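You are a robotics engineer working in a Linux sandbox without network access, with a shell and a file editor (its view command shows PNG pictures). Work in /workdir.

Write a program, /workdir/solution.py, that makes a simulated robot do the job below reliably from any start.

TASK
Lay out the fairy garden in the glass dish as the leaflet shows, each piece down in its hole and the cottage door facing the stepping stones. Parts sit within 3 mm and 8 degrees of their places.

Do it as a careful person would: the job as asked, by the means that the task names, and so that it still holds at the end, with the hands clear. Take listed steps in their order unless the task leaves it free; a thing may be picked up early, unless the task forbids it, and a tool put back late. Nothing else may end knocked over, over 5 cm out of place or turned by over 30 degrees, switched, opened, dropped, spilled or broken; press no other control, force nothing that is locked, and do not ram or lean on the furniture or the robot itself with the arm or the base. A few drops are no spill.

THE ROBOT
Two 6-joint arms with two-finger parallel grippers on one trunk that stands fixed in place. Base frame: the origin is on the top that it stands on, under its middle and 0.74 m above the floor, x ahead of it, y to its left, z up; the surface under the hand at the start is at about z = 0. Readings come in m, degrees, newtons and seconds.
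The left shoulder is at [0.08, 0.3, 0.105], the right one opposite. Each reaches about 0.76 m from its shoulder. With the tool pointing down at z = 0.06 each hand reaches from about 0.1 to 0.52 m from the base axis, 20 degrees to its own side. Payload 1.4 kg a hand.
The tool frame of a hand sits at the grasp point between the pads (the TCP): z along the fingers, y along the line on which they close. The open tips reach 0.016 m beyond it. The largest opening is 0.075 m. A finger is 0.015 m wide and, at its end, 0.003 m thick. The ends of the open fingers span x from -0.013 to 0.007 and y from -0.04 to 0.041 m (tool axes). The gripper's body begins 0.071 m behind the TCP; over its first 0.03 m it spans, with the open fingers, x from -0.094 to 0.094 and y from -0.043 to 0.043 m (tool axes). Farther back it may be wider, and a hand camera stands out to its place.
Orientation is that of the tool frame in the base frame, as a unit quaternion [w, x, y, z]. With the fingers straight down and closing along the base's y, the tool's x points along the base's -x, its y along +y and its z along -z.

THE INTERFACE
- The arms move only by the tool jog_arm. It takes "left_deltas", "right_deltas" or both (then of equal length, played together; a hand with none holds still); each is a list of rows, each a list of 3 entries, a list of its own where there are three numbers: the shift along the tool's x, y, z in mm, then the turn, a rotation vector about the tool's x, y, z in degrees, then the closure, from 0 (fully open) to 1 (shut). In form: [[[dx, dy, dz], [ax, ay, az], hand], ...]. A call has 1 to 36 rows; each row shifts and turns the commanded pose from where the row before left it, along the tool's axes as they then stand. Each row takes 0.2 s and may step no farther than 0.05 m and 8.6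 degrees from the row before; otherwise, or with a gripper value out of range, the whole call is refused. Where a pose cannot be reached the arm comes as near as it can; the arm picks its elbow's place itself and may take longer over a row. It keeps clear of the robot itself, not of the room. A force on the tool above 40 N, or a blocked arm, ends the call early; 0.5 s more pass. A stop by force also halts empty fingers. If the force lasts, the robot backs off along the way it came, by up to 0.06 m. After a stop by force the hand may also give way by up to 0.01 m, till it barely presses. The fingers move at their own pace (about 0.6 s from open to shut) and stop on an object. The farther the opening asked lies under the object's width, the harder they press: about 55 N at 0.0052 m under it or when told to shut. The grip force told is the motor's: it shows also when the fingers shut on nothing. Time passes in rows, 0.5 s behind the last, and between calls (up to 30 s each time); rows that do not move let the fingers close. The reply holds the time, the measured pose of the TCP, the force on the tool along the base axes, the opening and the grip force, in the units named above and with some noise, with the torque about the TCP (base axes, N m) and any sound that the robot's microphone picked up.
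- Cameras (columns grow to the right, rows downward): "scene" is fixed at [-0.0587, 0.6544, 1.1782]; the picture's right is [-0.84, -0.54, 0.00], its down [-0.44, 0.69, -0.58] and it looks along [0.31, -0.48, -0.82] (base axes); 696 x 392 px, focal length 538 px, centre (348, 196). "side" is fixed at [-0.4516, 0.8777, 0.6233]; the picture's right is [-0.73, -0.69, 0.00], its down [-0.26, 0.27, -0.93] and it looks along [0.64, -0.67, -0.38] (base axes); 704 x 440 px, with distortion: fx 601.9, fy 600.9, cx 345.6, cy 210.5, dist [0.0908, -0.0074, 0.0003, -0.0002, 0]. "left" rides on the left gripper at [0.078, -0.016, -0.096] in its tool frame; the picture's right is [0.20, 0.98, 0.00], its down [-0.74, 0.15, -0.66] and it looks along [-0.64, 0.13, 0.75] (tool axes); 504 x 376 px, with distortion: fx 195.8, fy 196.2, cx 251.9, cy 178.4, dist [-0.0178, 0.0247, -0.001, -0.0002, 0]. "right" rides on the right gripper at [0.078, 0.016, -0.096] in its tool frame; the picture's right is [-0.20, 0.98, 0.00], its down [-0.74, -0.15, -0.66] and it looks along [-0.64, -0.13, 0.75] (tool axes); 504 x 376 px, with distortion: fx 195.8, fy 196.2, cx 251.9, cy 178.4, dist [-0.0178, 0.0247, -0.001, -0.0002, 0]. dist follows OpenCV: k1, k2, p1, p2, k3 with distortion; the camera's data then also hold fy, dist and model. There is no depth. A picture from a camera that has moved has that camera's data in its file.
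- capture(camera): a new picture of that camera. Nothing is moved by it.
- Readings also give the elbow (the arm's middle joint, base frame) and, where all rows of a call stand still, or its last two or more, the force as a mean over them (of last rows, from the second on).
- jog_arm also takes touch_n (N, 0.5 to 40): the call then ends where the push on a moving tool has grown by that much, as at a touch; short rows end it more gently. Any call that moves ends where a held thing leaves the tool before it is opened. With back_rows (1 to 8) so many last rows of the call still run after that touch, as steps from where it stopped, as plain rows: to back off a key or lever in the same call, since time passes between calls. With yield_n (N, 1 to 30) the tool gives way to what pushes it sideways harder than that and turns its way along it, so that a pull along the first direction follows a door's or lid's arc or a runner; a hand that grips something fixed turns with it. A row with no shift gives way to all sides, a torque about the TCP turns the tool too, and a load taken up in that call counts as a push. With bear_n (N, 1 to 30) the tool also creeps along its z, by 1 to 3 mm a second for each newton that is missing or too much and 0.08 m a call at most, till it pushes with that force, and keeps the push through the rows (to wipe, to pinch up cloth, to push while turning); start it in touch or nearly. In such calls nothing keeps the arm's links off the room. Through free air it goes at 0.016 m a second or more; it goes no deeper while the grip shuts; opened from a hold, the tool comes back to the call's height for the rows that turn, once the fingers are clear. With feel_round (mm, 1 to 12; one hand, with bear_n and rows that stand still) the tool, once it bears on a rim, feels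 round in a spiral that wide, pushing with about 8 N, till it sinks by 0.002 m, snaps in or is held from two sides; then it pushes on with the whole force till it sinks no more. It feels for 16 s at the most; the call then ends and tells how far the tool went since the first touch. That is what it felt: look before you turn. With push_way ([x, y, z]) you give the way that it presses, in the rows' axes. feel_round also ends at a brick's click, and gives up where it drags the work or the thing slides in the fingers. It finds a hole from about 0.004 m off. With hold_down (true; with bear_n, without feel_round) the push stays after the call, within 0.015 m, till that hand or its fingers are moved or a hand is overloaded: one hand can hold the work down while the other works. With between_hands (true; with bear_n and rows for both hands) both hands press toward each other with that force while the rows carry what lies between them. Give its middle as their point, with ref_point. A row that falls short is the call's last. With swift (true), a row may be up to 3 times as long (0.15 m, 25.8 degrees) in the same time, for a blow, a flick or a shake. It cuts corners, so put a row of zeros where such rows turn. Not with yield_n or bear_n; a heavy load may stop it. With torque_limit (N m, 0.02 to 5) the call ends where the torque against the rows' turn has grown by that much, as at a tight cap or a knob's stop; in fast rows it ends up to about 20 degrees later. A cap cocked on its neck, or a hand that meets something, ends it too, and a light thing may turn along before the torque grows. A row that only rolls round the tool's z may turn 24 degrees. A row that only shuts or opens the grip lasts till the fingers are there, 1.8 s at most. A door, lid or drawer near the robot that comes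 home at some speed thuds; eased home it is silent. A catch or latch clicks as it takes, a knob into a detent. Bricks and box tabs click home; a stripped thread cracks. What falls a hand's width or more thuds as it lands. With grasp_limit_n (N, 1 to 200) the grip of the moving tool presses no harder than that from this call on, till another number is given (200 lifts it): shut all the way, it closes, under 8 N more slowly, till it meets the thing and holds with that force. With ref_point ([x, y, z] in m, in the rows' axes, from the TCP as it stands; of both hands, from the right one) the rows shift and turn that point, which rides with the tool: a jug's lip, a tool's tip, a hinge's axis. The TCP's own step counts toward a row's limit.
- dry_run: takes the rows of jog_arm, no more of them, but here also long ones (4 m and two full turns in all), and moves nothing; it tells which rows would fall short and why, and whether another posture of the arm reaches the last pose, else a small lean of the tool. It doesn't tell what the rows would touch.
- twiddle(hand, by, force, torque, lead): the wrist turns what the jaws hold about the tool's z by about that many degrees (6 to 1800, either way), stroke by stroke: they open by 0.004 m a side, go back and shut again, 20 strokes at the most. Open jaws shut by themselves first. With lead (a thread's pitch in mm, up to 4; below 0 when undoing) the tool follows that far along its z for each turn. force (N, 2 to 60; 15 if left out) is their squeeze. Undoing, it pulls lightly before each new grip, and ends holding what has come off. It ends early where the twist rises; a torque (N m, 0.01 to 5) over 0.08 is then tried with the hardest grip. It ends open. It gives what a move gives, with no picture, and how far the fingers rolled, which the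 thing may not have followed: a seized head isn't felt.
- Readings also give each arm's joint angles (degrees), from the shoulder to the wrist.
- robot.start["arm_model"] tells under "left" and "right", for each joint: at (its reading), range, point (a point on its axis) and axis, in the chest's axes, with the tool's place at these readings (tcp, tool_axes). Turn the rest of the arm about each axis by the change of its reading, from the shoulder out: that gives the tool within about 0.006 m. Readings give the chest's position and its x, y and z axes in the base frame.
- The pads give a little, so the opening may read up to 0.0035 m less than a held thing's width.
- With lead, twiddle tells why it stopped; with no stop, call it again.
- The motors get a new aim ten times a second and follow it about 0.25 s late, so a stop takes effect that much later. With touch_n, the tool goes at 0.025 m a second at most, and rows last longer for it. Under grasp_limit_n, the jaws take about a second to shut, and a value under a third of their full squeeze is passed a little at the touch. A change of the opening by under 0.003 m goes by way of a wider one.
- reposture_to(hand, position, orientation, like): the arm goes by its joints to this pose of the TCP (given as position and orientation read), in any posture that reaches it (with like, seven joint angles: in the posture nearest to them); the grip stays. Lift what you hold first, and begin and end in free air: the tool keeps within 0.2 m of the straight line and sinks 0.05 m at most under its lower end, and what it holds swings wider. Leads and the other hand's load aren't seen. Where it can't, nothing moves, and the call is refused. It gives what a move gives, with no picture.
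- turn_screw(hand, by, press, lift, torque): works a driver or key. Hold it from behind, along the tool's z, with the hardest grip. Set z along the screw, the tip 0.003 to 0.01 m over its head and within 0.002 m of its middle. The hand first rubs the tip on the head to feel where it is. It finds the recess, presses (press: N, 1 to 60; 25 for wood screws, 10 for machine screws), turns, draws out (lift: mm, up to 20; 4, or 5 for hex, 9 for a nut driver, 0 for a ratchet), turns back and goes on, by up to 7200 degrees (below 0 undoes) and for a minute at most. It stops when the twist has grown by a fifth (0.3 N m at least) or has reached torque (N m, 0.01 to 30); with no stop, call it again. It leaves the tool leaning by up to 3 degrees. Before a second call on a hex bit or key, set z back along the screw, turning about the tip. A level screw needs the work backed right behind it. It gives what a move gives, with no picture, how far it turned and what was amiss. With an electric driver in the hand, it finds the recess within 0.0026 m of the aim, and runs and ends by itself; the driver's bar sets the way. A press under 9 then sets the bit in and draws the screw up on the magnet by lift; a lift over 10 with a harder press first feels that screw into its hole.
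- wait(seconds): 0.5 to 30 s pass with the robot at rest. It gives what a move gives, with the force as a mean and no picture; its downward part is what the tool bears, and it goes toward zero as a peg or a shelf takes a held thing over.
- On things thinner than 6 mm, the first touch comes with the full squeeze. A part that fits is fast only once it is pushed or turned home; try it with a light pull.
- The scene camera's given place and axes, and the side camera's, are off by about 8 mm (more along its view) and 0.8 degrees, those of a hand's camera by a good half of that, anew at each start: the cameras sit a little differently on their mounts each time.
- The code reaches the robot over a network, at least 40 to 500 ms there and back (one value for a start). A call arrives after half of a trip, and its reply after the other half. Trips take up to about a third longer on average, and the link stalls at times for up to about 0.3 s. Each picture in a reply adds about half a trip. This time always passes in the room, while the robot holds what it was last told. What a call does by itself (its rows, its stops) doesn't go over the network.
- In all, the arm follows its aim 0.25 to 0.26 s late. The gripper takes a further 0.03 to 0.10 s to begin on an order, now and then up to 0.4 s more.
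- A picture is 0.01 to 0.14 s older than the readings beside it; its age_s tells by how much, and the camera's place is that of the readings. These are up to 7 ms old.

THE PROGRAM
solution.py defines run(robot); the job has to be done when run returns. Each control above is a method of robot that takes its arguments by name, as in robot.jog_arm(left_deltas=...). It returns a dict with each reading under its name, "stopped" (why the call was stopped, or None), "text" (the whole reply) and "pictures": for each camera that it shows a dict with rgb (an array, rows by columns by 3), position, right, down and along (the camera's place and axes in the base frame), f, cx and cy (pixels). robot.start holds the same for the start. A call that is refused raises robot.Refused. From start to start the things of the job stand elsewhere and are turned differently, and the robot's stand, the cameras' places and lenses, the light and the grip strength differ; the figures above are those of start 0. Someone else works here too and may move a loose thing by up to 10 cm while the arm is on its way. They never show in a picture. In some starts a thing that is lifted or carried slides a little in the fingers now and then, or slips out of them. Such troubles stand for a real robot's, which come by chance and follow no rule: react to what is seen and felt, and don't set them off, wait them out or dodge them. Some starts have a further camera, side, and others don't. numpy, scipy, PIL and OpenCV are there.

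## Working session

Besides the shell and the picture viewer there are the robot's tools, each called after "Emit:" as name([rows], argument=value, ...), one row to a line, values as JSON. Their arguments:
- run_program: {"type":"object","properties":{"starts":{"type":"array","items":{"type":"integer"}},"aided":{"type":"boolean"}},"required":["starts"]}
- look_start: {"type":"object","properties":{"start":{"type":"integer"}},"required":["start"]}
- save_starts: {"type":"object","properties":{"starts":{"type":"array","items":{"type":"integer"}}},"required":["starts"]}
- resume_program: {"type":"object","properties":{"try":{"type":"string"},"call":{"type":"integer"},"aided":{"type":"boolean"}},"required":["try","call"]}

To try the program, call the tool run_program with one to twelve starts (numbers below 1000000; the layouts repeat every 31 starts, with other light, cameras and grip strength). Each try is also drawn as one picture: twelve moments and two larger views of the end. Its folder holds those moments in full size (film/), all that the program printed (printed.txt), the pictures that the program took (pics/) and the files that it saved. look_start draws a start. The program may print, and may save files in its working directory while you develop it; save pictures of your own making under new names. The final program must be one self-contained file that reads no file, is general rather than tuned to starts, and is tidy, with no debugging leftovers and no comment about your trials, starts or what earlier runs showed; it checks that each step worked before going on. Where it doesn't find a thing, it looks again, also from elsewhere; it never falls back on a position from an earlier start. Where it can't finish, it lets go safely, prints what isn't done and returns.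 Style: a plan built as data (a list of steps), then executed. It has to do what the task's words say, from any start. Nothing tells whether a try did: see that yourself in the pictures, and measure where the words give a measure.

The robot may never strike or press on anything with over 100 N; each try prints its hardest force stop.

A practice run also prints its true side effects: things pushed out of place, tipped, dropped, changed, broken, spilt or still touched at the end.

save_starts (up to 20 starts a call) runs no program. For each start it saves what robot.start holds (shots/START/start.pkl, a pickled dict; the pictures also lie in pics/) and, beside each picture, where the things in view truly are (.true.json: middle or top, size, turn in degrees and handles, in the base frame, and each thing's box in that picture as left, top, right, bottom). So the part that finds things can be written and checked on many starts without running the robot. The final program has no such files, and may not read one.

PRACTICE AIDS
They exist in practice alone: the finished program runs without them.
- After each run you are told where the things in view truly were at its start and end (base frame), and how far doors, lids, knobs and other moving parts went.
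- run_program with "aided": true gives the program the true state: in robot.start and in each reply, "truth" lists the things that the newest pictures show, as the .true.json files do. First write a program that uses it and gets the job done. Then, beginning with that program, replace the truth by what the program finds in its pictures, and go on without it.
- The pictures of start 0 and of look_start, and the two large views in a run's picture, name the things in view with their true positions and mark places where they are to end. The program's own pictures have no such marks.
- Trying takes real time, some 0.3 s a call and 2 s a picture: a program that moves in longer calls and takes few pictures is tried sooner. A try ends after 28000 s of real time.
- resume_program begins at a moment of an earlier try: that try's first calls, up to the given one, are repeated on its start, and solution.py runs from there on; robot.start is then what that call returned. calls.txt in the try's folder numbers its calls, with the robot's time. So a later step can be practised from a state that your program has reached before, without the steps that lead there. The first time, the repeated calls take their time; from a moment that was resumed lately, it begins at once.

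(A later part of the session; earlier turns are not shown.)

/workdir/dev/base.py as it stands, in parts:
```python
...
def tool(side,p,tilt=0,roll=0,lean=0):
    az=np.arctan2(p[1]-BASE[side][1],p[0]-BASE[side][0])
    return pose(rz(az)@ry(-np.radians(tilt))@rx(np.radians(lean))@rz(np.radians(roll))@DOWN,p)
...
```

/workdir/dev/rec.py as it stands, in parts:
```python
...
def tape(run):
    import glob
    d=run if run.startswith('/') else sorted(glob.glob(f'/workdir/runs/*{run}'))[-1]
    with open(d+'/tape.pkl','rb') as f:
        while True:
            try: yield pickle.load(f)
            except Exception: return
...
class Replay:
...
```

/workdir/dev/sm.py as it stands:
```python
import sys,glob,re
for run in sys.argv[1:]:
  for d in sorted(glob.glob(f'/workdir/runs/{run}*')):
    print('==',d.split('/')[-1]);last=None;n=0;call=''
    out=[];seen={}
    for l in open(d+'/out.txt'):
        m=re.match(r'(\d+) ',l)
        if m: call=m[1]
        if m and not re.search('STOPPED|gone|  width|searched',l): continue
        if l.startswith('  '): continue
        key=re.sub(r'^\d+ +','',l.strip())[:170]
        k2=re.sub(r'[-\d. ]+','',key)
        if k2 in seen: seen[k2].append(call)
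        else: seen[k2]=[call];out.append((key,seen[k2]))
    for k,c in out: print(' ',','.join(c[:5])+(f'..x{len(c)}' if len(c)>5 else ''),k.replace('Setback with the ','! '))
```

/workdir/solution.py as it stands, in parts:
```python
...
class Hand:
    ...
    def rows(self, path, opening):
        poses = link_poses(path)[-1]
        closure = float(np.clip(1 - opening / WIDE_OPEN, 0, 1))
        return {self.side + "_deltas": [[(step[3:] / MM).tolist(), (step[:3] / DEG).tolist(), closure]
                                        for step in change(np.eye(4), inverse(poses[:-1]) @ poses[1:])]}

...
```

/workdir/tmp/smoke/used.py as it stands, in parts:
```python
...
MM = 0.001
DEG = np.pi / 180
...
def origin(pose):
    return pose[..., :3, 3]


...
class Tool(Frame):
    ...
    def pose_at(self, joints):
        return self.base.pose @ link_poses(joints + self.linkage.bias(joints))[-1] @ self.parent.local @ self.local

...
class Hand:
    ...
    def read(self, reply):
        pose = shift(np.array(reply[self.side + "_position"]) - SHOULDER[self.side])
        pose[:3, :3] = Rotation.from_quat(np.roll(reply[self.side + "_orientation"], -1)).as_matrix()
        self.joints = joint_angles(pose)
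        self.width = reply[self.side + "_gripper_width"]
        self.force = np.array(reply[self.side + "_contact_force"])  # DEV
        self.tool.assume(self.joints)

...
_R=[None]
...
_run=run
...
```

Emit:
run_program(starts=[186,188,189,190,193,194,195,196,197,198,201,146], aided=true)

```text
start 186: the program ran to its end; ended at 818 s after 541 calls; force stops 0; side effects: none; picture: runs/040_start186/film.png
truly, at the start (base frame, m): planting dish middle [0.33, -0.023, 0.028], turned -88.0 degrees; stepping stone middle [0.407, 0.24, 0.008], turned 30.0 degrees; stepping stone middle [0.522, 0.336, 0.008], turned 137.0 degrees; toy pond middle [0.418, 0.305, 0.008], turned -144.0 degrees; moss plug middle [0.123, 0.01, 0.018], turned -117.0 degrees; toy cottage middle [0.19, -0.247, 0.021], turned 176.0 degrees; button fern middle [0.314, 0.309, 0.041], turned 78.0 degrees; button fern middle [0.204, 0.201, 0.041], turned -16.0 degrees; red toadstool middle [0.186, -0.37, 0.023], turned -41.0 degrees; red toadstool middle [0.463, -0.17, 0.023], turned 135.0 degrees; yellow toadstool middle [0.463, 0.039, 0.023], turned -160.0 degrees; picket fence middle [0.404, -0.351, 0.03], turned 0.0 degrees; picket fence middle [0.404, -0.386, 0.03], turned 0.0 degrees; cottage roof middle [0.27, -0.246, 0.021], turned 93.0 degrees; chimney pot middle [0.513, -0.253, 0.01], turned -15.0 degrees; ornament holder middle [0.405, -0.301, 0.01], turned -90.0 degrees
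truly, at the end (base frame, m): planting dish middle [0.33, -0.023, 0.028], turned -88.0 degrees; stepping stone middle [0.33, -0.027, 0.052], turned -172.0 degrees; stepping stone middle [0.29, -0.022, 0.052], turned 95.0 degrees; toy pond middle [0.308, -0.102, 0.052], turned 122.0 degrees; moss plug middle [0.3, 0.072, 0.058], turned -109.0 degrees; toy cottage middle [0.38, -0.02, 0.063], turned -88.0 degrees; button fern middle [0.378, 0.073, 0.075], turned 55.0 degrees; button fern middle [0.385, -0.116, 0.075], turned -50.0 degrees; red toadstool middle [0.292, 0.021, 0.059], turned 172.0 degrees; red toadstool middle [0.342, 0.026, 0.059], turned -178.0 degrees; yellow toadstool middle [0.35, -0.07, 0.059], turned -121.0 degrees; picket fence middle [0.252, 0.037, 0.059], turned 93.0 degrees; picket fence middle [0.257, -0.083, 0.059], turned 92.0 degrees; cottage roof middle [0.38, -0.02, 0.097], turned 92.0 degrees; chimney pot middle [0.38, -0.019, 0.116], turned -27.0 degrees; glass tube middle [0.395, -0.497, 0.066], turned -90.0 degrees

start 188: the program ran to its end; ended at 688 s after 528 calls; force stops 0; side effects: none; picture: runs/040_start188/film.png
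truly, at the start (base frame, m): planting dish middle [0.275, -0.015, 0.028], turned -83.0 degrees; stepping stone middle [0.559, 0.302, 0.008], turned -120.0 degrees; stepping stone middle [0.435, -0.044, 0.008], turned 176.0 degrees; toy pond middle [0.359, 0.191, 0.008], turned 169.0 degrees; moss plug middle [0.259, 0.303, 0.018], turned 130.0 degrees; toy cottage middle [0.193, -0.45, 0.021], turned 100.0 degrees; button fern middle [0.286, 0.369, 0.041], turned 177.0 degrees; button fern middle [0.411, 0.296, 0.041], turned 151.0 degrees; red toadstool middle [0.574, -0.326, 0.023], turned -133.0 degrees; red toadstool middle [0.468, -0.458, 0.023], turned -177.0 degrees; yellow toadstool middle [0.217, -0.314, 0.023], turned -165.0 degrees; picket fence middle [0.405, -0.33, 0.03], turned 0.0 degrees; picket fence middle [0.405, -0.365, 0.03], turned 0.0 degrees; cottage roof middle [0.079, -0.091, 0.021], turned 100.0 degrees; chimney pot middle [0.282, -0.304, 0.01], turned 131.0 degrees; ornament holder middle [0.405, -0.28, 0.01], turned -90.0 degrees
truly, at the end (base frame, m): planting dish middle [0.275, -0.015, 0.028], turned -83.0 degrees; stepping stone middle [0.236, -0.018, 0.052], turned -172.0 degrees; stepping stone middle [0.276, -0.019, 0.052], turned -61.0 degrees; toy pond middle [0.26, -0.096, 0.052], turned -130.0 degrees; moss plug middle [0.237, 0.076, 0.058], turned 30.0 degrees; toy cottage middle [0.326, -0.008, 0.063], turned -83.0 degrees; button fern middle [0.315, 0.085, 0.075], turned 147.0 degrees; button fern middle [0.338, -0.103, 0.075], turned 88.0 degrees; red toadstool middle [0.284, 0.034, 0.059], turned 145.0 degrees; red toadstool middle [0.234, 0.026, 0.059], turned -99.0 degrees; yellow toadstool middle [0.299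, -0.061, 0.059], turned -160.0 degrees; picket fence middle [0.194, 0.037, 0.059], turned 97.0 degrees; picket fence middle [0.209, -0.083, 0.059], turned 97.0 degrees; cottage roof middle [0.326, -0.008, 0.097], turned 97.0 degrees; chimney pot middle [0.326, -0.007, 0.116], turned -178.0 degrees; glass tube middle [0.395, -0.497, 0.066], turned -90.0 degrees

start 189: the program ran to its end; ended at 715 s after 542 calls; force stops 0; side effects: none; picture: runs/040_start189/film.png
truly, at the start (base frame, m): planting dish middle [0.281, -0.006, 0.028], turned -83.0 degrees; stepping stone middle [0.433, 0.028, 0.008], turned 109.0 degrees; stepping stone middle [0.497, 0.37, 0.008], turned 116.0 degrees; toy pond middle [0.454, 0.275, 0.008], turned -31.0 degrees; moss plug middle [0.155, 0.318, 0.018], turned -53.0 degrees; toy cottage middle [0.298, -0.304, 0.021], turned 180.0 degrees; button fern middle [0.347, 0.222, 0.041], turned -125.0 degrees; button fern middle [0.253, 0.394, 0.041], turned -24.0 degrees; red toadstool middle [0.452, -0.063, 0.023], turned 110.0 degrees; red toadstool middle [0.268, -0.24, 0.023], turned 176.0 degrees; yellow toadstool middle [0.47, -0.409, 0.023], turned -132.0 degrees; picket fence middle [0.405, -0.33, 0.03], turned 0.0 degrees; picket fence middle [0.405, -0.365, 0.03], turned 0.0 degrees; cottage roof middle [0.2, -0.421, 0.021], turned 89.0 degrees; chimney pot middle [0.304, -0.192, 0.01], turned 34.0 degrees; ornament holder middle [0.405, -0.28, 0.01], turned -90.0 degrees
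truly, at the end (base frame, m): planting dish middle [0.281, -0.006, 0.028], turned -83.0 degrees; stepping stone middle [0.281, -0.01, 0.052], turned 132.0 degrees; stepping stone middle [0.241, -0.008, 0.052], turned 6.0 degrees; toy pond middle [0.266, -0.087, 0.052], turned -48.0 degrees; moss plug middle [0.245, 0.086, 0.058], turned 67.0 degrees; toy cottage middle [0.331, 0.0, 0.063], turned -83.0 degrees; button fern middle [0.343, -0.094, 0.075], turned -164.0 degrees; button fern middle [0.321, 0.094, 0.075], turned -62.0 degrees; red toadstool middle [0.29, 0.043, 0.059], turned -18.0 degrees; red toadstool middle [0.24, 0.035, 0.059], turned -117.0 degrees; yellow toadstool middle [0.305, -0.051, 0.059], turned 78.0 degrees; picket fence middle [0.2, 0.047, 0.059], turned 97.0 degrees; picket fence middle [0.214, -0.073, 0.059], turned 97.0 degrees; cottage roof middle [0.332, -0.001, 0.097], turned 97.0 degrees; chimney pot middle [0.331, -0.001, 0.116], turned 73.0 degrees; glass tube middle [0.395, -0.497, 0.066], turned -90.0 degrees

start 190: the program ran to its end; ended at 890 s after 650 calls; force stops 0; side effects: none; picture: runs/040_start190/film.png
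truly, at the start (base frame, m): planting dish middle [0.32, 0.141, 0.028], turned -87.0 degrees; stepping stone middle [0.46, 0.136, 0.008], turned -126.0 degrees; stepping stone middle [0.16, 0.093, 0.008], turned -14.0 degrees; toy pond middle [0.307, 0.447, 0.008], turned 130.0 degrees; moss plug middle [0.144, 0.385, 0.018], turned -44.0 degrees; toy cottage middle [0.128, 0.197, 0.021], turned 118.0 degrees; button fern middle [0.419, 0.341, 0.041], turned -2.0 degrees; button fern middle [0.496, 0.563, 0.041], turned 145.0 degrees; red toadstool middle [0.538, -0.189, 0.023], turned 166.0 degrees; red toadstool middle [0.278, -0.204, 0.023], turned 55.0 degrees; yellow toadstool middle [0.23, -0.253, 0.023], turned 167.0 degrees; picket fence middle [0.376, -0.223, 0.03], turned 1.0 degrees; picket fence middle [0.376, -0.258, 0.03], turned 1.0 degrees; cottage roof middle [0.226, -0.131, 0.021], turned -9.0 degrees; chimney pot middle [0.215, -0.032, 0.01], turned 32.0 degrees; ornament holder middle [0.375, -0.173, 0.01], turned -89.0 degrees
truly, at the end (base frame, m): planting dish middle [0.32, 0.141, 0.028], turned -87.0 degrees; stepping stone middle [0.28, 0.14, 0.052], turned -62.0 degrees; stepping stone middle [0.32, 0.136, 0.052], turned 34.0 degrees; toy pond middle [0.299, 0.061, 0.052], turned 55.0 degrees; moss plug middle [0.288, 0.234, 0.058], turned -22.0 degrees; toy cottage middle [0.37, 0.143, 0.063], turned -86.0 degrees; button fern middle [0.377, 0.049, 0.075], turned -39.0 degrees; button fern middle [0.366, 0.238, 0.075], turned -30.0 degrees; red toadstool middle [0.331, 0.189, 0.059], turned 22.0 degrees; red toadstool middle [0.281, 0.184, 0.059], turned 116.0 degrees; yellow toadstool middle [0.341, 0.094, 0.059], turned -133.0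 degrees; picket fence middle [0.241, 0.197, 0.059], turned 93.0 degrees; picket fence middle [0.249, 0.078, 0.059], turned 93.0 degrees; cottage roof middle [0.369, 0.142, 0.097], turned 94.0 degrees; chimney pot middle [0.369, 0.142, 0.116], turned 94.0 degrees; oak upright middle [0.265, -0.435, 0.064], turned -90.0 degrees

start 193: the program ran to its end; ended at 2068 s after 1250 calls; force stops 0; side effects: none; picture: runs/040_start193/film.png
truly, at the start (base frame, m): planting dish middle [0.256, -0.056, 0.028], turned 153.0 degrees; stepping stone middle [0.258, 0.124, 0.008], turned 174.0 degrees; stepping stone middle [0.434, 0.124, 0.008], turned 10.0 degrees; toy pond middle [0.275, 0.187, 0.008], turned 5.0 degrees; moss plug middle [0.215, 0.28, 0.018], turned -8.0 degrees; toy cottage middle [0.182, -0.338, 0.021], turned -146.0 degrees; button fern middle [0.535, 0.259, 0.041], turned 171.0 degrees; button fern middle [0.371, 0.135, 0.041], turned -142.0 degrees; red toadstool middle [0.458, -0.203, 0.023], turned 71.0 degrees; red toadstool middle [0.486, -0.296, 0.023], turned -86.0 degrees; yellow toadstool middle [0.287, -0.509, 0.023], turned 85.0 degrees; picket fence middle [0.378, -0.374, 0.03], turned 5.0 degrees; picket fence middle [0.381, -0.409, 0.03], turned 5.0 degrees; cottage roof middle [0.53, -0.373, 0.021], turned 100.0 degrees; chimney pot middle [0.2, -0.229, 0.01], turned 64.0 degrees; ornament holder middle [0.373, -0.324, 0.01], turned -85.0 degrees
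truly, at the end (base frame, m): planting dish middle [0.256, -0.056, 0.028], turned 153.0 degrees; stepping stone middle [0.253, -0.054, 0.052], turned -29.0 degrees; stepping stone middle [0.276, -0.021, 0.052], turned -47.0 degrees; toy pond middle [0.198, 0.002, 0.052], turned 35.0 degrees; moss plug middle [0.354, -0.076, 0.058], turned -79.0 degrees; toy cottage middle [0.234, -0.101, 0.063], turned -26.0 degrees; button fern middle [0.148, -0.059, 0.075], turned -11.0 degrees; button fern middle [0.317, -0.144, 0.075], turned 175.0 degrees; red toadstool middle [0.314, -0.044, 0.059], turned 110.0 degrees; red toadstool middle [0.293, -0.09, 0.059], turned 7.0 degrees; yellow toadstool middle [0.205, -0.05, 0.059], turned 112.0 degrees; picket fence middle [0.237, 0.037, 0.059], turned -27.0 degrees; picket fence middle [0.345, -0.016, 0.059], turned 153.0 degrees; cottage roof middle [0.192, 0.168, 0.021], turned 0.0 degrees; chimney pot middle [0.2, -0.229, 0.01], turned 64.0 degrees; glass tube middle [0.395, -0.547, 0.066], turned -90.0 degrees
CRASH

start 194: the program ran to its end; ended at 870 s after 604 calls; force stops 0; side effects: none; picture: runs/040_start194/film.png
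truly, at the start (base frame, m): planting dish middle [0.258, -0.038, 0.028], turned -9.0 degrees; stepping stone middle [0.438, 0.232, 0.008], turned -12.0 degrees; stepping stone middle [0.281, 0.187, 0.008], turned 96.0 degrees; toy pond middle [0.299, 0.123, 0.008], turned 132.0 degrees; moss plug middle [0.055, 0.134, 0.018], turned -162.0 degrees; toy cottage middle [0.23, -0.355, 0.021], turned 91.0 degrees; button fern middle [0.395, 0.153, 0.041], turned 79.0 degrees; button fern middle [0.172, 0.268, 0.041], turned 97.0 degrees; red toadstool middle [0.485, -0.476, 0.023], turned 179.0 degrees; red toadstool middle [0.197, -0.233, 0.023], turned -90.0 degrees; yellow toadstool middle [0.521, -0.369, 0.023], turned -115.0 degrees; picket fence middle [0.386, -0.395, 0.03], turned -1.0 degrees; picket fence middle [0.385, -0.43, 0.03], turned -1.0 degrees; cottage roof middle [0.296, -0.519, 0.021], turned -88.0 degrees; chimney pot middle [0.303, -0.209, 0.01], turned -131.0 degrees; ornament holder middle [0.386, -0.345, 0.01], turned -91.0 degrees
truly, at the end (base frame, m): planting dish middle [0.258, -0.038, 0.028], turned -9.0 degrees; stepping stone middle [0.261, -0.039, 0.052], turned -127.0 degrees; stepping stone middle [0.248, -0.077, 0.052], turned 45.0 degrees; toy pond middle [0.331, -0.076, 0.052], turned -150.0 degrees; moss plug middle [0.158, -0.049, 0.058], turned 79.0 degrees; toy cottage middle [0.266, 0.011, 0.063], turned -10.0 degrees; button fern middle [0.359, -0.002, 0.075], turned -174.0 degrees; button fern middle [0.171, 0.027, 0.075], turned -74.0 degrees; red toadstool middle [0.207, -0.067, 0.059], turned -100.0 degrees; red toadstool middle [0.213, -0.017, 0.059], turned 77.0 degrees; yellow toadstool middle [0.308,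 -0.028, 0.059], turned -118.0 degrees; picket fence middle [0.186, -0.103, 0.059], turned -9.0 degrees; picket fence middle [0.304, -0.122, 0.059], turned 171.0 degrees; cottage roof middle [0.266, 0.011, 0.097], turned -10.0 degrees; chimney pot middle [0.266, 0.011, 0.116], turned -121.0 degrees; ornament holder middle [0.386, -0.345, 0.01], turned -91.0 degrees

start 195: the program ran to its end; ended at 841 s after 564 calls; force stops 0; side effects: none; picture: runs/040_start195/film.png
truly, at the start (base frame, m): planting dish middle [0.261, -0.081, 0.028], turned 89.0 degrees; stepping stone middle [0.151, 0.162, 0.008], turned -155.0 degrees; stepping stone middle [0.239, 0.136, 0.008], turned 160.0 degrees; toy pond middle [0.139, 0.224, 0.008], turned -33.0 degrees; moss plug middle [0.421, 0.065, 0.018], turned 87.0 degrees; toy cottage middle [0.101, -0.469, 0.021], turned 44.0 degrees; button fern middle [0.403, 0.162, 0.041], turned 38.0 degrees; button fern middle [0.265, 0.292, 0.041], turned 80.0 degrees; red toadstool middle [0.195, -0.371, 0.023], turned -82.0 degrees; red toadstool middle [0.317, -0.281, 0.023], turned -48.0 degrees; yellow toadstool middle [0.201, -0.525, 0.023], turned 85.0 degrees; picket fence middle [0.392, -0.41, 0.03], turned 12.0 degrees; picket fence middle [0.399, -0.444, 0.03], turned 12.0 degrees; cottage roof middle [0.251, -0.451, 0.021], turned -132.0 degrees; chimney pot middle [0.219, -0.257, 0.01], turned -90.0 degrees; ornament holder middle [0.381, -0.361, 0.01], turned -78.0 degrees
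truly, at the end (base frame, m): planting dish middle [0.261, -0.081, 0.028], turned 89.0 degrees; stepping stone middle [0.261, -0.077, 0.052], turned -97.0 degrees; stepping stone middle [0.301, -0.085, 0.052], turned -4.0 degrees; toy pond middle [0.287, -0.004, 0.052], turned -94.0 degrees; moss plug middle [0.284, -0.178, 0.058], turned 104.0 degrees; toy cottage middle [0.21, -0.08, 0.063], turned 88.0 degrees; button fern middle [0.206, -0.174, 0.075], turned 165.0 degrees; button fern middle [0.211, 0.014, 0.075], turned 115.0 degrees; red toadstool middle [0.246, -0.128, 0.059], turned -74.0 degrees; red toadstool middle [0.295, -0.128, 0.059], turned -7.0 degrees; yellow toadstool middle [0.244, -0.033, 0.059], turned -148.0 degrees; picket fence middle [0.337, -0.026, 0.059], turned 89.0 degrees; picket fence middle [0.334, -0.145, 0.059], turned 89.0 degrees; cottage roof middle [0.21, -0.081, 0.097], turned -92.0 degrees; chimney pot middle [0.21, -0.081, 0.116], turned 52.0 degrees; ornament holder middle [0.38, -0.361, 0.01], turned -79.0 degrees

start 196: the program ran to its end; ended at 767 s after 587 calls; force stops 0; side effects: none; picture: runs/040_start196/film.png
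truly, at the start (base frame, m): planting dish middle [0.307, 0.005, 0.028], turned -174.0 degrees; stepping stone middle [0.377, 0.148, 0.008], turned 111.0 degrees; stepping stone middle [0.15, 0.199, 0.008], turned -123.0 degrees; toy pond middle [0.216, 0.203, 0.008], turned 138.0 degrees; moss plug middle [0.39, 0.204, 0.018], turned 160.0 degrees; toy cottage middle [0.54, -0.423, 0.021], turned -11.0 degrees; button fern middle [0.264, 0.342, 0.041], turned 180.0 degrees; button fern middle [0.344, 0.276, 0.041], turned -161.0 degrees; red toadstool middle [0.195, -0.132, 0.023], turned -97.0 degrees; red toadstool middle [0.214, -0.349, 0.023], turned -68.0 degrees; yellow toadstool middle [0.193, -0.424, 0.023], turned -45.0 degrees; picket fence middle [0.315, -0.284, 0.03], turned -28.0 degrees; picket fence middle [0.299, -0.315, 0.03], turned -28.0 degrees; cottage roof middle [0.114, -0.136, 0.021], turned 112.0 degrees; chimney pot middle [0.222, -0.173, 0.01], turned 146.0 degrees; ornament holder middle [0.339, -0.24, 0.01], turned -118.0 degrees
truly, at the end (base frame, m): planting dish middle [0.307, 0.005, 0.028], turned -174.0 degrees; stepping stone middle [0.302, 0.004, 0.052], turned -25.0 degrees; stepping stone middle [0.304, 0.045, 0.052], turned 159.0 degrees; toy pond middle [0.226, 0.021, 0.052], turned 122.0 degrees; moss plug middle [0.399, 0.04, 0.058], turned 167.0 degrees; toy cottage middle [0.312, -0.046, 0.063], turned -174.0 degrees; button fern middle [0.406, -0.037, 0.075], turned 113.0 degrees; button fern middle [0.217, -0.058, 0.075], turned 122.0 degrees; red toadstool middle [0.348, 0.045, 0.059], turned -50.0 degrees; red toadstool middle [0.355, -0.005, 0.059], turned 20.0 degrees; yellow toadstool middle [0.261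, -0.019, 0.059], turned 170.0 degrees; picket fence middle [0.36, 0.085, 0.059], turned 6.0 degrees; picket fence middle [0.241, 0.072, 0.059], turned -174.0 degrees; cottage roof middle [0.312, -0.046, 0.097], turned -174.0 degrees; chimney pot middle [0.312, -0.047, 0.116], turned -119.0 degrees; glass tube middle [0.395, -0.497, 0.066], turned -90.0 degrees

start 197: the program ran to its end; ended at 878 s after 620 calls; force stops 0; side effects: none; picture: runs/040_start197/film.png
truly, at the start (base frame, m): planting dish middle [0.315, 0.145, 0.028], turned -85.0 degrees; stepping stone middle [0.447, 0.212, 0.008], turned 92.0 degrees; stepping stone middle [0.238, 0.344, 0.008], turned 50.0 degrees; toy pond middle [0.246, 0.425, 0.008], turned 57.0 degrees; moss plug middle [0.305, 0.332, 0.018], turned 39.0 degrees; toy cottage middle [0.201, -0.234, 0.021], turned 86.0 degrees; button fern middle [0.137, 0.469, 0.041], turned -91.0 degrees; button fern middle [0.323, 0.423, 0.041], turned 117.0 degrees; red toadstool middle [0.136, -0.006, 0.023], turned 90.0 degrees; red toadstool middle [0.181, -0.105, 0.023], turned 173.0 degrees; yellow toadstool middle [0.571, -0.173, 0.023], turned -90.0 degrees; picket fence middle [0.356, -0.234, 0.03], turned -5.0 degrees; picket fence middle [0.353, -0.269, 0.03], turned -5.0 degrees; cottage roof middle [0.161, 0.156, 0.021], turned -85.0 degrees; chimney pot middle [0.434, -0.037, 0.01], turned -97.0 degrees; ornament holder middle [0.36, -0.185, 0.01], turned -95.0 degrees
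truly, at the end (base frame, m): planting dish middle [0.315, 0.145, 0.028], turned -85.0 degrees; stepping stone middle [0.316, 0.141, 0.052], turned -33.0 degrees; stepping stone middle [0.274, 0.145, 0.052], turned -68.0 degrees; toy pond middle [0.297, 0.066, 0.052], turned 10.0 degrees; moss plug middle [0.282, 0.238, 0.058], turned 57.0 degrees; toy cottage middle [0.365, 0.15, 0.063], turned -86.0 degrees; button fern middle [0.359, 0.245, 0.075], turned -171.0 degrees; button fern middle [0.375, 0.055, 0.075], turned -1.0 degrees; red toadstool middle [0.326, 0.194, 0.059], turned -93.0 degrees; red toadstool middle [0.276, 0.188, 0.059], turned -166.0 degrees; yellow toadstool middle [0.337, 0.098, 0.059], turned -51.0 degrees; picket fence middle [0.235, 0.2, 0.059], turned 94.0 degrees; picket fence middle [0.245, 0.081, 0.059], turned 95.0 degrees; cottage roof middle [0.365, 0.15, 0.097], turned 94.0 degrees; chimney pot middle [0.365, 0.15, 0.116], turned -77.0 degrees; oak upright middle [0.265, -0.435, 0.064], turned -90.0 degrees

start 198: the program ran to its end; ended at 767 s after 535 calls; force stops 0; side effects: none; picture: runs/040_start198/film.png
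truly, at the start (base frame, m): planting dish middle [0.305, -0.05, 0.028], turned -90.0 degrees; stepping stone middle [0.507, 0.281, 0.008], turned -112.0 degrees; stepping stone middle [0.443, 0.098, 0.008], turned 94.0 degrees; toy pond middle [0.158, 0.188, 0.008], turned 9.0 degrees; moss plug middle [0.136, 0.025, 0.018], turned -111.0 degrees; toy cottage middle [0.168, -0.224, 0.021], turned 2.0 degrees; button fern middle [0.453, -0.009, 0.041], turned -161.0 degrees; button fern middle [0.359, 0.214, 0.041], turned 4.0 degrees; red toadstool middle [0.52, -0.385, 0.023], turned 170.0 degrees; red toadstool middle [0.283, -0.221, 0.023], turned 50.0 degrees; yellow toadstool middle [0.259, -0.424, 0.023], turned 137.0 degrees; picket fence middle [0.376, -0.381, 0.03], turned -8.0 degrees; picket fence middle [0.371, -0.415, 0.03], turned -8.0 degrees; cottage roof middle [0.485, -0.309, 0.021], turned 49.0 degrees; chimney pot middle [0.304, -0.34, 0.01], turned 101.0 degrees; ornament holder middle [0.383, -0.331, 0.01], turned -98.0 degrees
truly, at the end (base frame, m): planting dish middle [0.305, -0.05, 0.028], turned -90.0 degrees; stepping stone middle [0.265, -0.047, 0.052], turned 169.0 degrees; stepping stone middle [0.305, -0.054, 0.052], turned 33.0 degrees; toy pond middle [0.281, -0.128, 0.052], turned -159.0 degrees; moss plug middle [0.278, 0.046, 0.058], turned -113.0 degrees; toy cottage middle [0.355, -0.05, 0.063], turned -90.0 degrees; button fern middle [0.357, -0.146, 0.075], turned 140.0 degrees; button fern middle [0.356, 0.045, 0.075], turned 15.0 degrees; red toadstool middle [0.269, -0.004, 0.059], turned -153.0 degrees; red toadstool middle [0.319, -0.002, 0.059], turned -95.0 degrees; yellow toadstool middle [0.323, -0.098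, 0.059], turned 60.0 degrees; picket fence middle [0.23, 0.012, 0.059], turned 90.0 degrees; picket fence middle [0.23, -0.107, 0.059], turned 90.0 degrees; cottage roof middle [0.355, -0.051, 0.097], turned 90.0 degrees; chimney pot middle [0.355, -0.051, 0.116], turned 124.0 degrees; glass tube middle [0.395, -0.547, 0.066], turned -90.0 degrees

start 201: the program ran to its end; ended at 771 s after 552 calls; force stops 0; side effects: none; picture: runs/040_start201/film.png
truly, at the start (base frame, m): planting dish middle [0.327, -0.032, 0.028], turned -14.0 degrees; stepping stone middle [0.416, 0.265, 0.008], turned -146.0 degrees; stepping stone middle [0.234, 0.125, 0.008], turned -82.0 degrees; toy pond middle [0.123, 0.112, 0.008], turned 63.0 degrees; moss plug middle [0.376, 0.138, 0.018], turned 88.0 degrees; toy cottage middle [0.329, -0.285, 0.021], turned -1.0 degrees; button fern middle [0.235, 0.332, 0.041], turned -163.0 degrees; button fern middle [0.344, 0.359, 0.041], turned -105.0 degrees; red toadstool middle [0.16, -0.302, 0.023], turned -87.0 degrees; red toadstool middle [0.229, -0.329, 0.023], turned -102.0 degrees; yellow toadstool middle [0.297, -0.388, 0.023], turned 140.0 degrees; picket fence middle [0.412, -0.323, 0.03], turned 3.0 degrees; picket fence middle [0.414, -0.358, 0.03], turned 3.0 degrees; cottage roof middle [0.556, -0.284, 0.021], turned 36.0 degrees; chimney pot middle [0.318, -0.198, 0.01], turned 148.0 degrees; ornament holder middle [0.41, -0.273, 0.01], turned -87.0 degrees
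truly, at the end (base frame, m): planting dish middle [0.327, -0.032, 0.028], turned -14.0 degrees; stepping stone middle [0.332, -0.033, 0.052], turned 51.0 degrees; stepping stone middle [0.314, -0.071, 0.052], turned -121.0 degrees; toy pond middle [0.396, -0.075, 0.052], turned -20.0 degrees; moss plug middle [0.228, -0.035, 0.058], turned -66.0 degrees; toy cottage middle [0.339, 0.017, 0.063], turned -14.0 degrees; button fern middle [0.432, -0.005, 0.075], turned 87.0 degrees; button fern middle [0.248, 0.041, 0.075], turned 115.0 degrees; red toadstool middle [0.284, -0.007, 0.059], turned 109.0 degrees; red toadstool middle [0.273, -0.056, 0.059], turned -111.0 degrees; yellow toadstool middle [0.377, -0.026, 0.059], turned 83.0 degrees; picket fence middle [0.248, -0.09, 0.059], turned 166.0 degrees; picket fence middle [0.365, -0.119, 0.059], turned 166.0 degrees; cottage roof middle [0.339, 0.017, 0.097], turned 166.0 degrees; chimney pot middle [0.338, 0.017, 0.116], turned 157.0 degrees; glass tube middle [0.395, -0.497, 0.066], turned -90.0 degrees

start 146: the program ran to its end; ended at 803 s after 612 calls; force stops 0; side effects: none; picture: runs/040_start146/film.png
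truly, at the start (base frame, m): planting dish middle [0.333, 0.209, 0.028], turned -94.0 degrees; stepping stone middle [0.501, 0.393, 0.008], turned -157.0 degrees; stepping stone middle [0.179, 0.245, 0.008], turned 75.0 degrees; toy pond middle [0.425, 0.438, 0.008], turned -169.0 degrees; moss plug middle [0.317, 0.444, 0.018], turned 70.0 degrees; toy cottage middle [0.557, -0.147, 0.021], turned 162.0 degrees; button fern middle [0.374, 0.598, 0.041], turned -69.0 degrees; button fern middle [0.149, 0.407, 0.041], turned 78.0 degrees; red toadstool middle [0.198, -0.088, 0.023], turned 81.0 degrees; red toadstool middle [0.235, -0.16, 0.023], turned 35.0 degrees; yellow toadstool middle [0.261, 0.007, 0.023], turned -5.0 degrees; picket fence middle [0.334, -0.193, 0.03], turned 2.0 degrees; picket fence middle [0.335, -0.228, 0.03], turned 2.0 degrees; cottage roof middle [0.11, -0.09, 0.021], turned -65.0 degrees; chimney pot middle [0.24, -0.053, 0.01], turned 14.0 degrees; glass tube middle [0.395, -0.297, 0.066], turned -90.0 degrees
truly, at the end (base frame, m): planting dish middle [0.333, 0.209, 0.028], turned -94.0 degrees; stepping stone middle [0.293, 0.214, 0.052], turned 110.0 degrees; stepping stone middle [0.333, 0.204, 0.052], turned 152.0 degrees; toy pond middle [0.303, 0.132, 0.052], turned 138.0 degrees; moss plug middle [0.314, 0.305, 0.058], turned 105.0 degrees; toy cottage middle [0.383, 0.205, 0.063], turned -94.0 degrees; button fern middle [0.392, 0.299, 0.075], turned 160.0 degrees; button fern middle [0.379, 0.111, 0.075], turned 75.0 degrees; red toadstool middle [0.301, 0.256, 0.059], turned 161.0 degrees; red toadstool middle [0.351, 0.255, 0.059], turned 84.0 degrees; yellow toadstool middle [0.348, 0.159, 0.059], turned -56.0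 degrees; picket fence middle [0.263, 0.275, 0.059], turned 86.0 degrees; picket fence middle [0.255, 0.155, 0.059], turned 86.0 degrees; cottage roof middle [0.383, 0.204, 0.097], turned -94.0 degrees; chimney pot middle [0.383, 0.203, 0.116], turned 126.0 degrees; oak upright middle [0.265, -0.385, 0.064], turned -90.0 degrees
```

```bash
cd /workdir/dev; python sm.py 040 | grep -v " real " | cut -c1-200; grep -E "ROUTE|flipped|verify|inspect cott" ../runs/040_start193/out.txt | sed -E 's/ +/ /g' | awk '{if($2=="verify") print $1,$2,$3,$4,$(NF-2); else print $1,$2,$3,$4,$6,$11,$12}' | sed -n '10,200p' | tr '\n' ';'
```

```text
== 040_start146
== 040_start186
  100 Setback: the stone is not where it was.
  100 Looking for the stone.
  120 searched stone True | err [ 0.5  3.2 -0.5] tilt 0/0 foot 0.0
== 040_start188
== 040_start189
== 040_start190
== 040_start193
  191 gone red toadstool 0.10 | err [13.4  3.2 -0.3] tilt 0/0 foot 0.0
  205 Setback: the cottage is not where it was.
  205,292 Looking for the red toadstool.
  223,310 searched red toadstool True | err [12.8  3.4 -0.3] tilt 0/0 foot 0.0
  223 Looking for the cottage.
  245 searched cottage True | err [9.6 1.9 0.4] tilt 89/90 foot 0.05
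  245 Setback: the roof can't be set down the way it is held.
  292 Setback: the red toadstool is not where it was.
  768,915 Setback: the right hand does not get the roof into its hole.
  1075,1230 Setback: the left hand does not get the roof into its hole.
  1248 Traceback (most recent call last):
  1248 RuntimeError: cap
== 040_start194
  69 Setback: the pond is not where it was.
  69 Looking for the pond.
  89 searched pond True | err [-0.4  0.9  0.0] tilt 0/0 foot 0.0
  436 Looking for the fern.
  458 searched fern True | err [ 1.4 -0.3 -0.7] tilt 0/0 foot 0.034
== 040_start195
== 040_start196
== 040_start197
  161 Setback: the cottage stands otherwise than it seemed.
  167 Setback: the cottage is not where it was.
  167 Looking for the cottage.
  191 searched cottage True | err [-5.9 -1.2  0.1] tilt 0/0 foot 0.0
  453 Setback: the fern is not where it was.
  453 Looking for the fern.
  471 searched fern True | err [-5.8 -0.5 -0.4] tilt 0/0 foot 0.034
== 040_start198
== 040_start201
148 ROUTE cottage right 0.4 cottage [;185 verify 0.91 True 0/0;188 verify 0.85 True 0/0;188 ROUTE roof right 2.2 cottage top;245 flipped 55.89 17.33   ;257 verify 0.59 False 0/0;258 ROUTE yellow toadstool cost 24 right;286 verify None True 0/0;289 verify 0.58 True 0/0;289 ROUTE red toadstool cost 24 left;310 ROUTE red toadstool cost 24 left;335 verify 0.60 True 0/0;338 verify 0.67 True 0/0;338 ROUTE red toadstool cost 24 front;363 verify 0.82 True 0/0;366 verify 0.73 True 0/0;366 ROUTE fern left 5.6 left fern;392 verify 0.44 True 0/0;395 verify 0.45 True 0/0;395 ROUTE fern left 3.8 right fern;425 verify 0.41 True 0/0;428 verify 0.49 True 0/0;428 ROUTE moss left 3.2 moss [;463 verify 0.50 True 0/0;466 verify 0.46 True 0/0;466 ROUTE fence right 1.3 right fence;493 verify 0.55 True 0/0;496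 verify 0.61 True 0/0;496 ROUTE fence right 1.8 left fence;524 verify 0.52 True 1/0;527 verify 0.60 True 1/0;560 ROUTE cottage left 51.3 None [-67.7;587 verify 0.78 False 90/90;591 ROUTE cottage left 26.0 None [;615 verify 0.59 False 0/179;615 ROUTE cottage left 1.1 cottage [;640 verify 0.38 True 0/180;643 verify 0.34 True 0/180;643 ROUTE roof right 0.3 cottage top;782 verify 0.56 False 0/0;783 ROUTE roof right 10.7 cottage top;932 verify 0.63 False 0/0;932 ROUTE roof right 11.9 None [;956 verify 0.69 False 0/0;956 ROUTE roof left 3.0 cottage top;1094 verify 0.59 False 0/0;1111 ROUTE roof left 14.0 cottage top;1248 verify 0.71 False 0/0;
```

```bash
cd /workdir/dev; ./lg 040_start193 188 245 'DRY|regained' 230;./lg 040_start193 560 643 'DRY|regained|hover|down' 150; cat > _t.py <<'E'
from rec import *
import numpy as np,cv2
o=[]
for i,(n,k,r) in enumerate(tape('040_start193')):
    if 186<=i<=206:
        if n=='jog_arm': print(i,list(k)[0][0],len(list(k.values())[0]),r['right_position'],r['right_contact_force'])
        if n=='capture': print(i,[(t['centre'],t['tilt']) for t in r['truth'] if 'toy cott' in t['name']])
    if i>206: break
E
python _t.py
```

```text
188 verify 0.85 True [0.1 -0.3 0.2 -0.1 -0.3 -0.0] | err [0.3 -0.6 0] tilt 0/0 foot 042
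188 ROUTE roof right cost 2.2 tilt 15 width 52 cottage top [-8.0 53.8 49.7 69.6 -4.3 -19.4]
191 shifted roof 17.76 1.00 [-0.2 -0.5 -1.2 8.2 -1.9 6.8]
191 sight roof 0.65 [0 0 -1.1 8.2 -1.7 0] | err [22.6 1.4 -0.5] tilt 0/0 foot 0
191 gone red toadstool 0.10 | err [13.4 3.2 -0.3] tilt 0/0 foot 0
192 hover 0 [0.3 -1.3 -2.6] [-0.2 0.2 0.1]
193 sight roof 0.66 [0 0 0.1 0 -0.4 0] | err [22.6 1.0 -0.5] tilt 0/0 foot 0
195 hover 1 [0.5 0.1 3.6] [0.1 -0.4 -0.1]
198 down 0 [0.2 -0.1 0 -0.8 0.5 -0.5] | err [22.6 1.0 -0.5] tilt 0/0 foot 0
201 held 51.20 [0 -0.2 0 0.4 0 0.5] | err [22.8 1.6 -0.5] tilt 0/0 foot 0
205 watch [59.5 7.7] [-0.4 -0.1 -0.2 1.9 -0.2 0.8] | err [-12.7 32.4 25.3] tilt 2/4 foot 087
Setback: the cottage is not where it was.
Looking for the red toadstool.
223 find leaflet []
223 find red toadstool [(0.66, 2.4, 498, -293, 0, 0)]
223 stands cottage 0.16 [-17.5 -3.8 -5.7]
223 find cottage []
223 stands cottage 0.16 [-17.5 -3.8 -5.7]
223 find cottage []
223 searched red toadstool True | err [12.8 3.4 -0.3] tilt 0/0 foot 0
Looking for the cottage.
245 find leaflet []
245 stands cottage 0.17 [-15.7 19.3 2.0]
245 find cottage [(0.6, 2.99, 190, -77, 72, 89), (0.59, 2.69, 190, -76, 72, 89), (0.48, 2.68, 216, -65, 75, 97)]
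245 flipped 55.89 17.33
245 searched cottage True | err [9.6 1.9 0.4] tilt 89/90 foot 05
Setback: the roof can't be set down the way it is held.
560 ROUTE cottage left cost 51.3 tilt 10 width 36 None [-67.7 33.3 69.0 69.7 -7.3 -46.5]
563 sight cottage 0.90 [-0.1 0.1 0 0.1 0 0] | err [10.3 1.2 0.2] tilt 90/90 foot 05
565 sight cottage 0.86 [-0.1 0 0 0 0 -0.0] | err [10.3 1.2 0.2] tilt 90/90 foot 05
574 held 35.00 [0 -0.2 0 -1.9 0 -0.3] | err [11.2 0.8 0.2] tilt 90/90 foot 05
578 watch [75.5 nan] [0 -0.4 0.2 0.4 0.1 0.2] | err [7.6 4.0 0.1] tilt 90/90 foot 032
580 watch [79.3 nan] [0 -0.1 0 0 0 0] | err [7.3 2.5 0.1] tilt 90/90 foot 007
583 landed 0 0.5 of -7.7 [-0.1 0.1 0.2 0.1 0.8 0.5] [1.9 1.3 10.9] | err [7.0 2.2 -0.2] tilt 90/90 foot 0
587 verify 0.78 False | err [6.8 2.5 0.2] tilt 90/90 foot 0
591 ROUTE cottage left cost 26.0 tilt 45 width 36 None [21.5 13.5 116.2 47.2 43.4 86.3]
594 sight cottage 0.48 [0 0 -0.3 0.2 0.2 -0.0] | err [7.2 2.8 0.2] tilt 90/90 foot 0
596 sight cottage 0.50 [0 0 0.1 0 -0.1 -0.0] | err [7.2 2.7 0.2] tilt 90/90 foot 0
602 held 35.10 [0 0.3 0 -0.4 0 -0.1] | err [6.9 3.6 0.2] tilt 90/90 foot 0
606 watch [54.1 nan] [-0.2 -0.1 -0.1 -0.2 0.1 -0.2] | err [6.8 2.4 0.3] tilt 1/179 foot 03
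608 watch [57.1 nan] [-0.2 -0.1 -0.1 0 0.1 -0.1] | err [6.9 2.0 -0.3] tilt 1/179 foot 005
611 landed 0 0.5 of 0 [-1.0 0 0.6 -0.9 -0.9 0.4] [0 -0.7 5.6] | err [6.9 2.5 -0.3] tilt 1/179 foot 0
615 verify 0.59 False | err [6.6 2.3 0.1] tilt 0/179 foot 0
615 ROUTE cottage left cost 1.1 tilt 10 width 44 cottage [-3.0 -0.7 124.6 46.1 -1.2 -1.0]
618 sight cottage 0.43 [0 0 0.1 0.3 -0.2 0] | err [7.0 2.1 0.1] tilt 0/179 foot 0
620 sight cottage 0.40 [0 0 -0.1 0.1 -0.1 -0.0] | err [7.0 2.1 0] tilt 0/179 foot 0
626 held 43.10 [0 0.1 0 0 0 0.2] | err [7.0 2.6 0.1] tilt 0/180 foot 0
630 watch [30.0 78.9] [-0.1 1.3 0 0 0.1 -0.0] | err [0.5 -0.8 -0.4] tilt 1/180 foot 083
632 watch [26.9 73.3] [0.2 0.7 -0.1 0.3 -0.1 0.3] | err [0.1 -1.0 -0.5] tilt 1/178 foot 049
636 landed 0 8.0 of 8.0 [0 0.3 0.1 0.2 -0.1 -0.0] [2.6 -4.3 7.9] | err [-0.3 -1.8 -0.9] tilt 0/178 foot 042
640 verify 0.38 True [-0.1 0 -0.1 0.1 -0.5 -0.1] | err [0.1 -0.4 -0.1] tilt 0/180 foot 042
643 verify 0.34 True [-0.1 0 -0.3 0 -0.6 -0.1] | err [0.2 -0.4 0] tilt 0/180 foot 042
643 ROUTE roof right cost 0.3 tilt 5 width 52 cottage top [-1.3 5.3 122.2 54.4 0.3 -2.0]
187 r 27 [0.2189, -0.0924, 0.1212] [0.8, 2.8, 1.9]
188 [([0.234, -0.1, 0.063], 0)]
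190 r 30 [0.5327, -0.3683, 0.0695] [3.8, -0.2, 2.7]
191 [([0.234, -0.1, 0.063], 0)]
192 r 5 [0.5373, -0.3677, 0.0458] [-5.4, 0.4, -0.3]
193 [([0.234, -0.1, 0.063], 0)]
194 r 5 [0.5363, -0.3697, 0.0313] [-3.0, 0.7, 1.5]
195 r 5 [0.5371, -0.3696, 0.028] [-3.5, 0.5, -0.8]
196 r 1 [0.5372, -0.3697, 0.0278] [-0.4, 0.7, 1.4]
197 r 1 [0.538, -0.3698, 0.0269] [-5.6, 0.1, -0.7]
198 r 1 [0.5382, -0.37, 0.0248] [-3.2, 0.7, 0.2]
199 r 1 [0.538, -0.3705, 0.0248] [-1.1, 0.2, -0.7]
200 r 1 [0.5376, -0.3708, 0.0246] [1.1, 0.4, 1.1]
201 r 1 [0.5379, -0.3707, 0.0247] [0.0, 0.5, 1.2]
202 r 5 [0.5312, -0.3704, 0.0431] [9.4, -1.3, -0.2]
204 r 18 [0.2782, -0.1243, 0.1496] [4.4, -4.7, 4.4]
205 [([0.205, -0.088, 0.074], 78)]
```

```bash
cd /workdir/dev; cat > _t.py <<'E'
from rec import *
import numpy as np,cv2
o=[]
for i,(n,k,r) in enumerate(tape('040_start193')):
    if 201<=i<=212:
        if n=='jog_arm': print(i,list(k)[0][0],len(list(k.values())[0]),r['time'],r['right_position'],r['right_joint angles'],r['right_gripper_width'],[l for l in r['text'].splitlines() if 'heard' in l])
        if n=='capture': print(i,k,[(t['name'][:7],t['centre'],t['tilt'],t['foot_top_z']) for t in r['truth'] if 'cott' in t['name']]);o.append(r['pictures'][k['camera']]['rgb'][...,::-1])
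    if i>212: break
cv2.imwrite('../tmp/v.png',np.hstack(o[:2]))
E
python _t.py
```

```text
201 r 1 361.1 [0.5379, -0.3707, 0.0247] [-8.1, 57.2, 0.0, 41.9, 73.5, 86.2, -18.5] 0.0512 []
202 r 5 363.2 [0.5312, -0.3704, 0.0431] [-8.1, 62.4, 0.0, 27.7, 85.4, 86.2, -18.5] 0.0512 []
204 r 18 368.1 [0.2782, -0.1243, 0.1496] [43.3, -2.3, 0.0, 100.8, 67.4, 91.8, -21.5] 0.0512 []
205 {'camera': 'right'} [('toy cot', [0.205, -0.088, 0.074], 78, [0.048, 0.101]), ('cottage', [0.224, -0.124, 0.11], 4, [0.087, 0.132])]
207 r 10 372.5 [0.4408, -0.3069, 0.143] [-0.9, 22.1, 0.0, 73.2, 71.5, 89.8, -2.2] 0.0512 []
208 {'camera': 'right'} [('toy cot', [0.2, -0.085, 0.072], 90, [0.05, 0.094]), ('cottage', [0.438, -0.307, 0.143], 5, [0.12, 0.166])]
210 r 13 377.2 [0.4326, -0.2664, 0.127] [7.2, 13.2, 0.0, 89.0, 69.0, 109.3, 95.4] 0.0512 []
211 {'camera': 'right'} [('toy cot', [0.2, -0.085, 0.072], 90, [0.05, 0.094]), ('cottage', [0.434, -0.264, 0.132], 18, [0.103, 0.16])]
```

View /workdir/tmp/v.png

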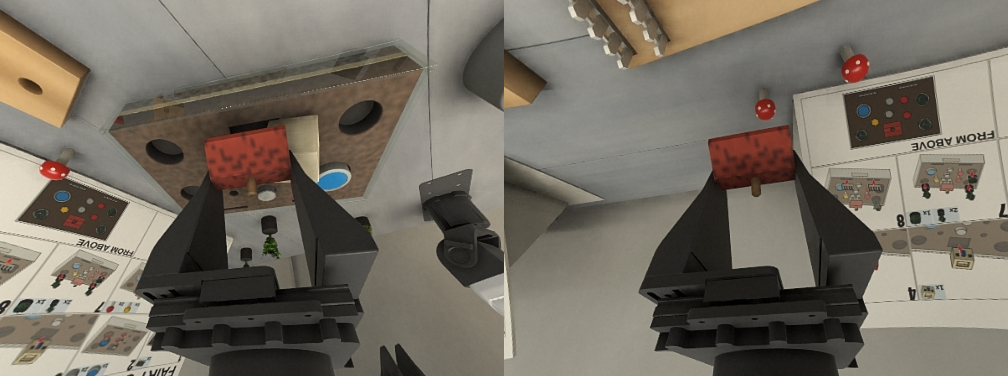

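```bash
cd /workdir/dev; cat > _t.py <<'E'
from at import *
np.set_printoptions(precision=1,suppress=True)
run='040_start193'
m=sys.modules['used']=types.ModuleType('used');exec(compile(open(f'/workdir/runs/{run}/used.py').read(),'used','exec'),m.__dict__)
R=Replay(run,208);m._R[0]=R;so=sys.stdout
for f in ('drive','look'):
    def w(s,*a,_f=getattr(m.Hand,f),f=f,**k):
        r=_f(s,*a,**k)
        if R.n>200:
            print(R.n,f,s.aim/DEG,s.joints/DEG,origin(s.pose)/MM,file=so)
            if R.n==204: print(np.array(a)[::2]/DEG,origin(s.tool.pose_at(np.array(a)[::2]))/MM,R.last['text'][:300],file=so)
        return r
    setattr(m.Hand,f,w)
try:
    with contextlib.redirect_stdout(io.StringIO()): m._run(R)
except End: pass
E
python _t.py
```

```text
201 drive [ -8.3  57.5  42.1  73.2  -4.1 -18.8] [ -8.1  57.1  42.0  73.4  -3.8 -18.5] [ 549.6 -374.0   28.0]
202 drive [ -8.3  61.4  26.8  84.7  -4.1 -18.9] [ -8.1  62.7  27.2  85.7  -3.8 -18.4] [ 542.8 -373.7   45.0]
204 drive [ 44.8  -0.7 101.3  72.2  -4.8 -19.4] [ 43.2  -2.2 100.7  67.5   1.8 -21.6] [ 278.3 -106.9  155.5]
[[ -8.1  45.6  40.7  77.2  -3.6 -18.4]
 [ 44.8  -0.7 101.3  72.2  -4.8 -19.4]
 [ 44.8  -0.7 101.3  72.2  -4.8 -19.4]] [[ 542.8 -373.7  130.1]
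 [ 243.5 -100.8  142.0]
 [ 243.5 -100.8  142.0]] time: 368.1
left_position: [0.2629, 0.3938, 0.2397]
left_orientation: [0.173, -0.209, 0.962, 0.036]
left_contact_force: [0.1, 0.2, 1.5]
left_mean force: [0.68, 0.15, 0.6]
left_moment: [-0.02, -0.04, -0.05]
left_gripper_width: 0.0463
left_gripper_force: 0.0
left_joint angles: [-25.0, -13.4, 0.0, 89.1
205 look [ 44.8  -0.7 101.3  72.2  -4.8 -19.4] [ 44.6  -2.2 102.4  70.2  -3.4 -20.0] [ 249.6 -102.8  143.9]
207 drive [-1.1 22.8 72.4 70.6  0.2 -1.9] [-0.9 22.0 73.3 71.4 -0.2 -2.1] [ 452.0 -306.2  150.0]
208 look [-1.1 22.8 72.4 70.6  0.2 -1.9] [-0.8 22.1 73.2 71.6 -0.2 -2.0] [ 451.6 -305.4  149.6]
```

```bash
cd /workdir/dev; cat > _t.py <<'E'
from rec import *
import numpy as np
for i,(n,k,r) in enumerate(tape('040_start193')):
    if i==204: rows=k['right_deltas'];print([l for l in r['text'].splitlines() if not l.startswith(('left','chest'))]);break
open('../solution.py','w').write(f'''rows={rows}
def run(robot):
    def ch(r):
        return [(t['centre'],t['tilt'],t['foot_top_z'][0]) for t in r.get('truth',[]) if 'cott' in t['name']]
    for a,b in ((0,9),(9,11),(11,12),(12,13),(13,14),(14,15),(15,18)):
        r=robot.jog_arm(right_deltas=rows[a:b])
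        print(b,r['right_position'],ch(robot.capture(camera='right')))
''')
print([np.round(np.linalg.norm(r[0])) for r in rows])
E
python _t.py
```

```text
['time: 368.1', 'right_position: [0.2782, -0.1243, 0.1496]', 'right_orientation: [0.123, -0.53, 0.839, 0.008]', 'right_contact_force: [4.4, -4.7, 4.4]', 'right_mean force: [8.12, -3.5, 8.83]', 'right_moment: [0.12, -0.11, -0.07]', 'right_gripper_width: 0.0512', 'right_gripper_force: 54.5', 'right_joint angles: [43.3, -2.3, 0.0, 100.8, 67.4, 91.8, -21.5]', 'right_elbow: [0.0669, -0.293, 0.369]', "right joints allow a turn about the tool's z of: [150.0, -100.0]"]
[np.float64(34.0), np.float64(33.0), np.float64(0.0), np.float64(40.0), np.float64(39.0), np.float64(38.0), np.float64(37.0), np.float64(36.0), np.float64(35.0), np.float64(34.0), np.float64(33.0), np.float64(32.0), np.float64(31.0), np.float64(31.0), np.float64(30.0), np.float64(0.0), np.float64(0.0), np.float64(0.0)]
```

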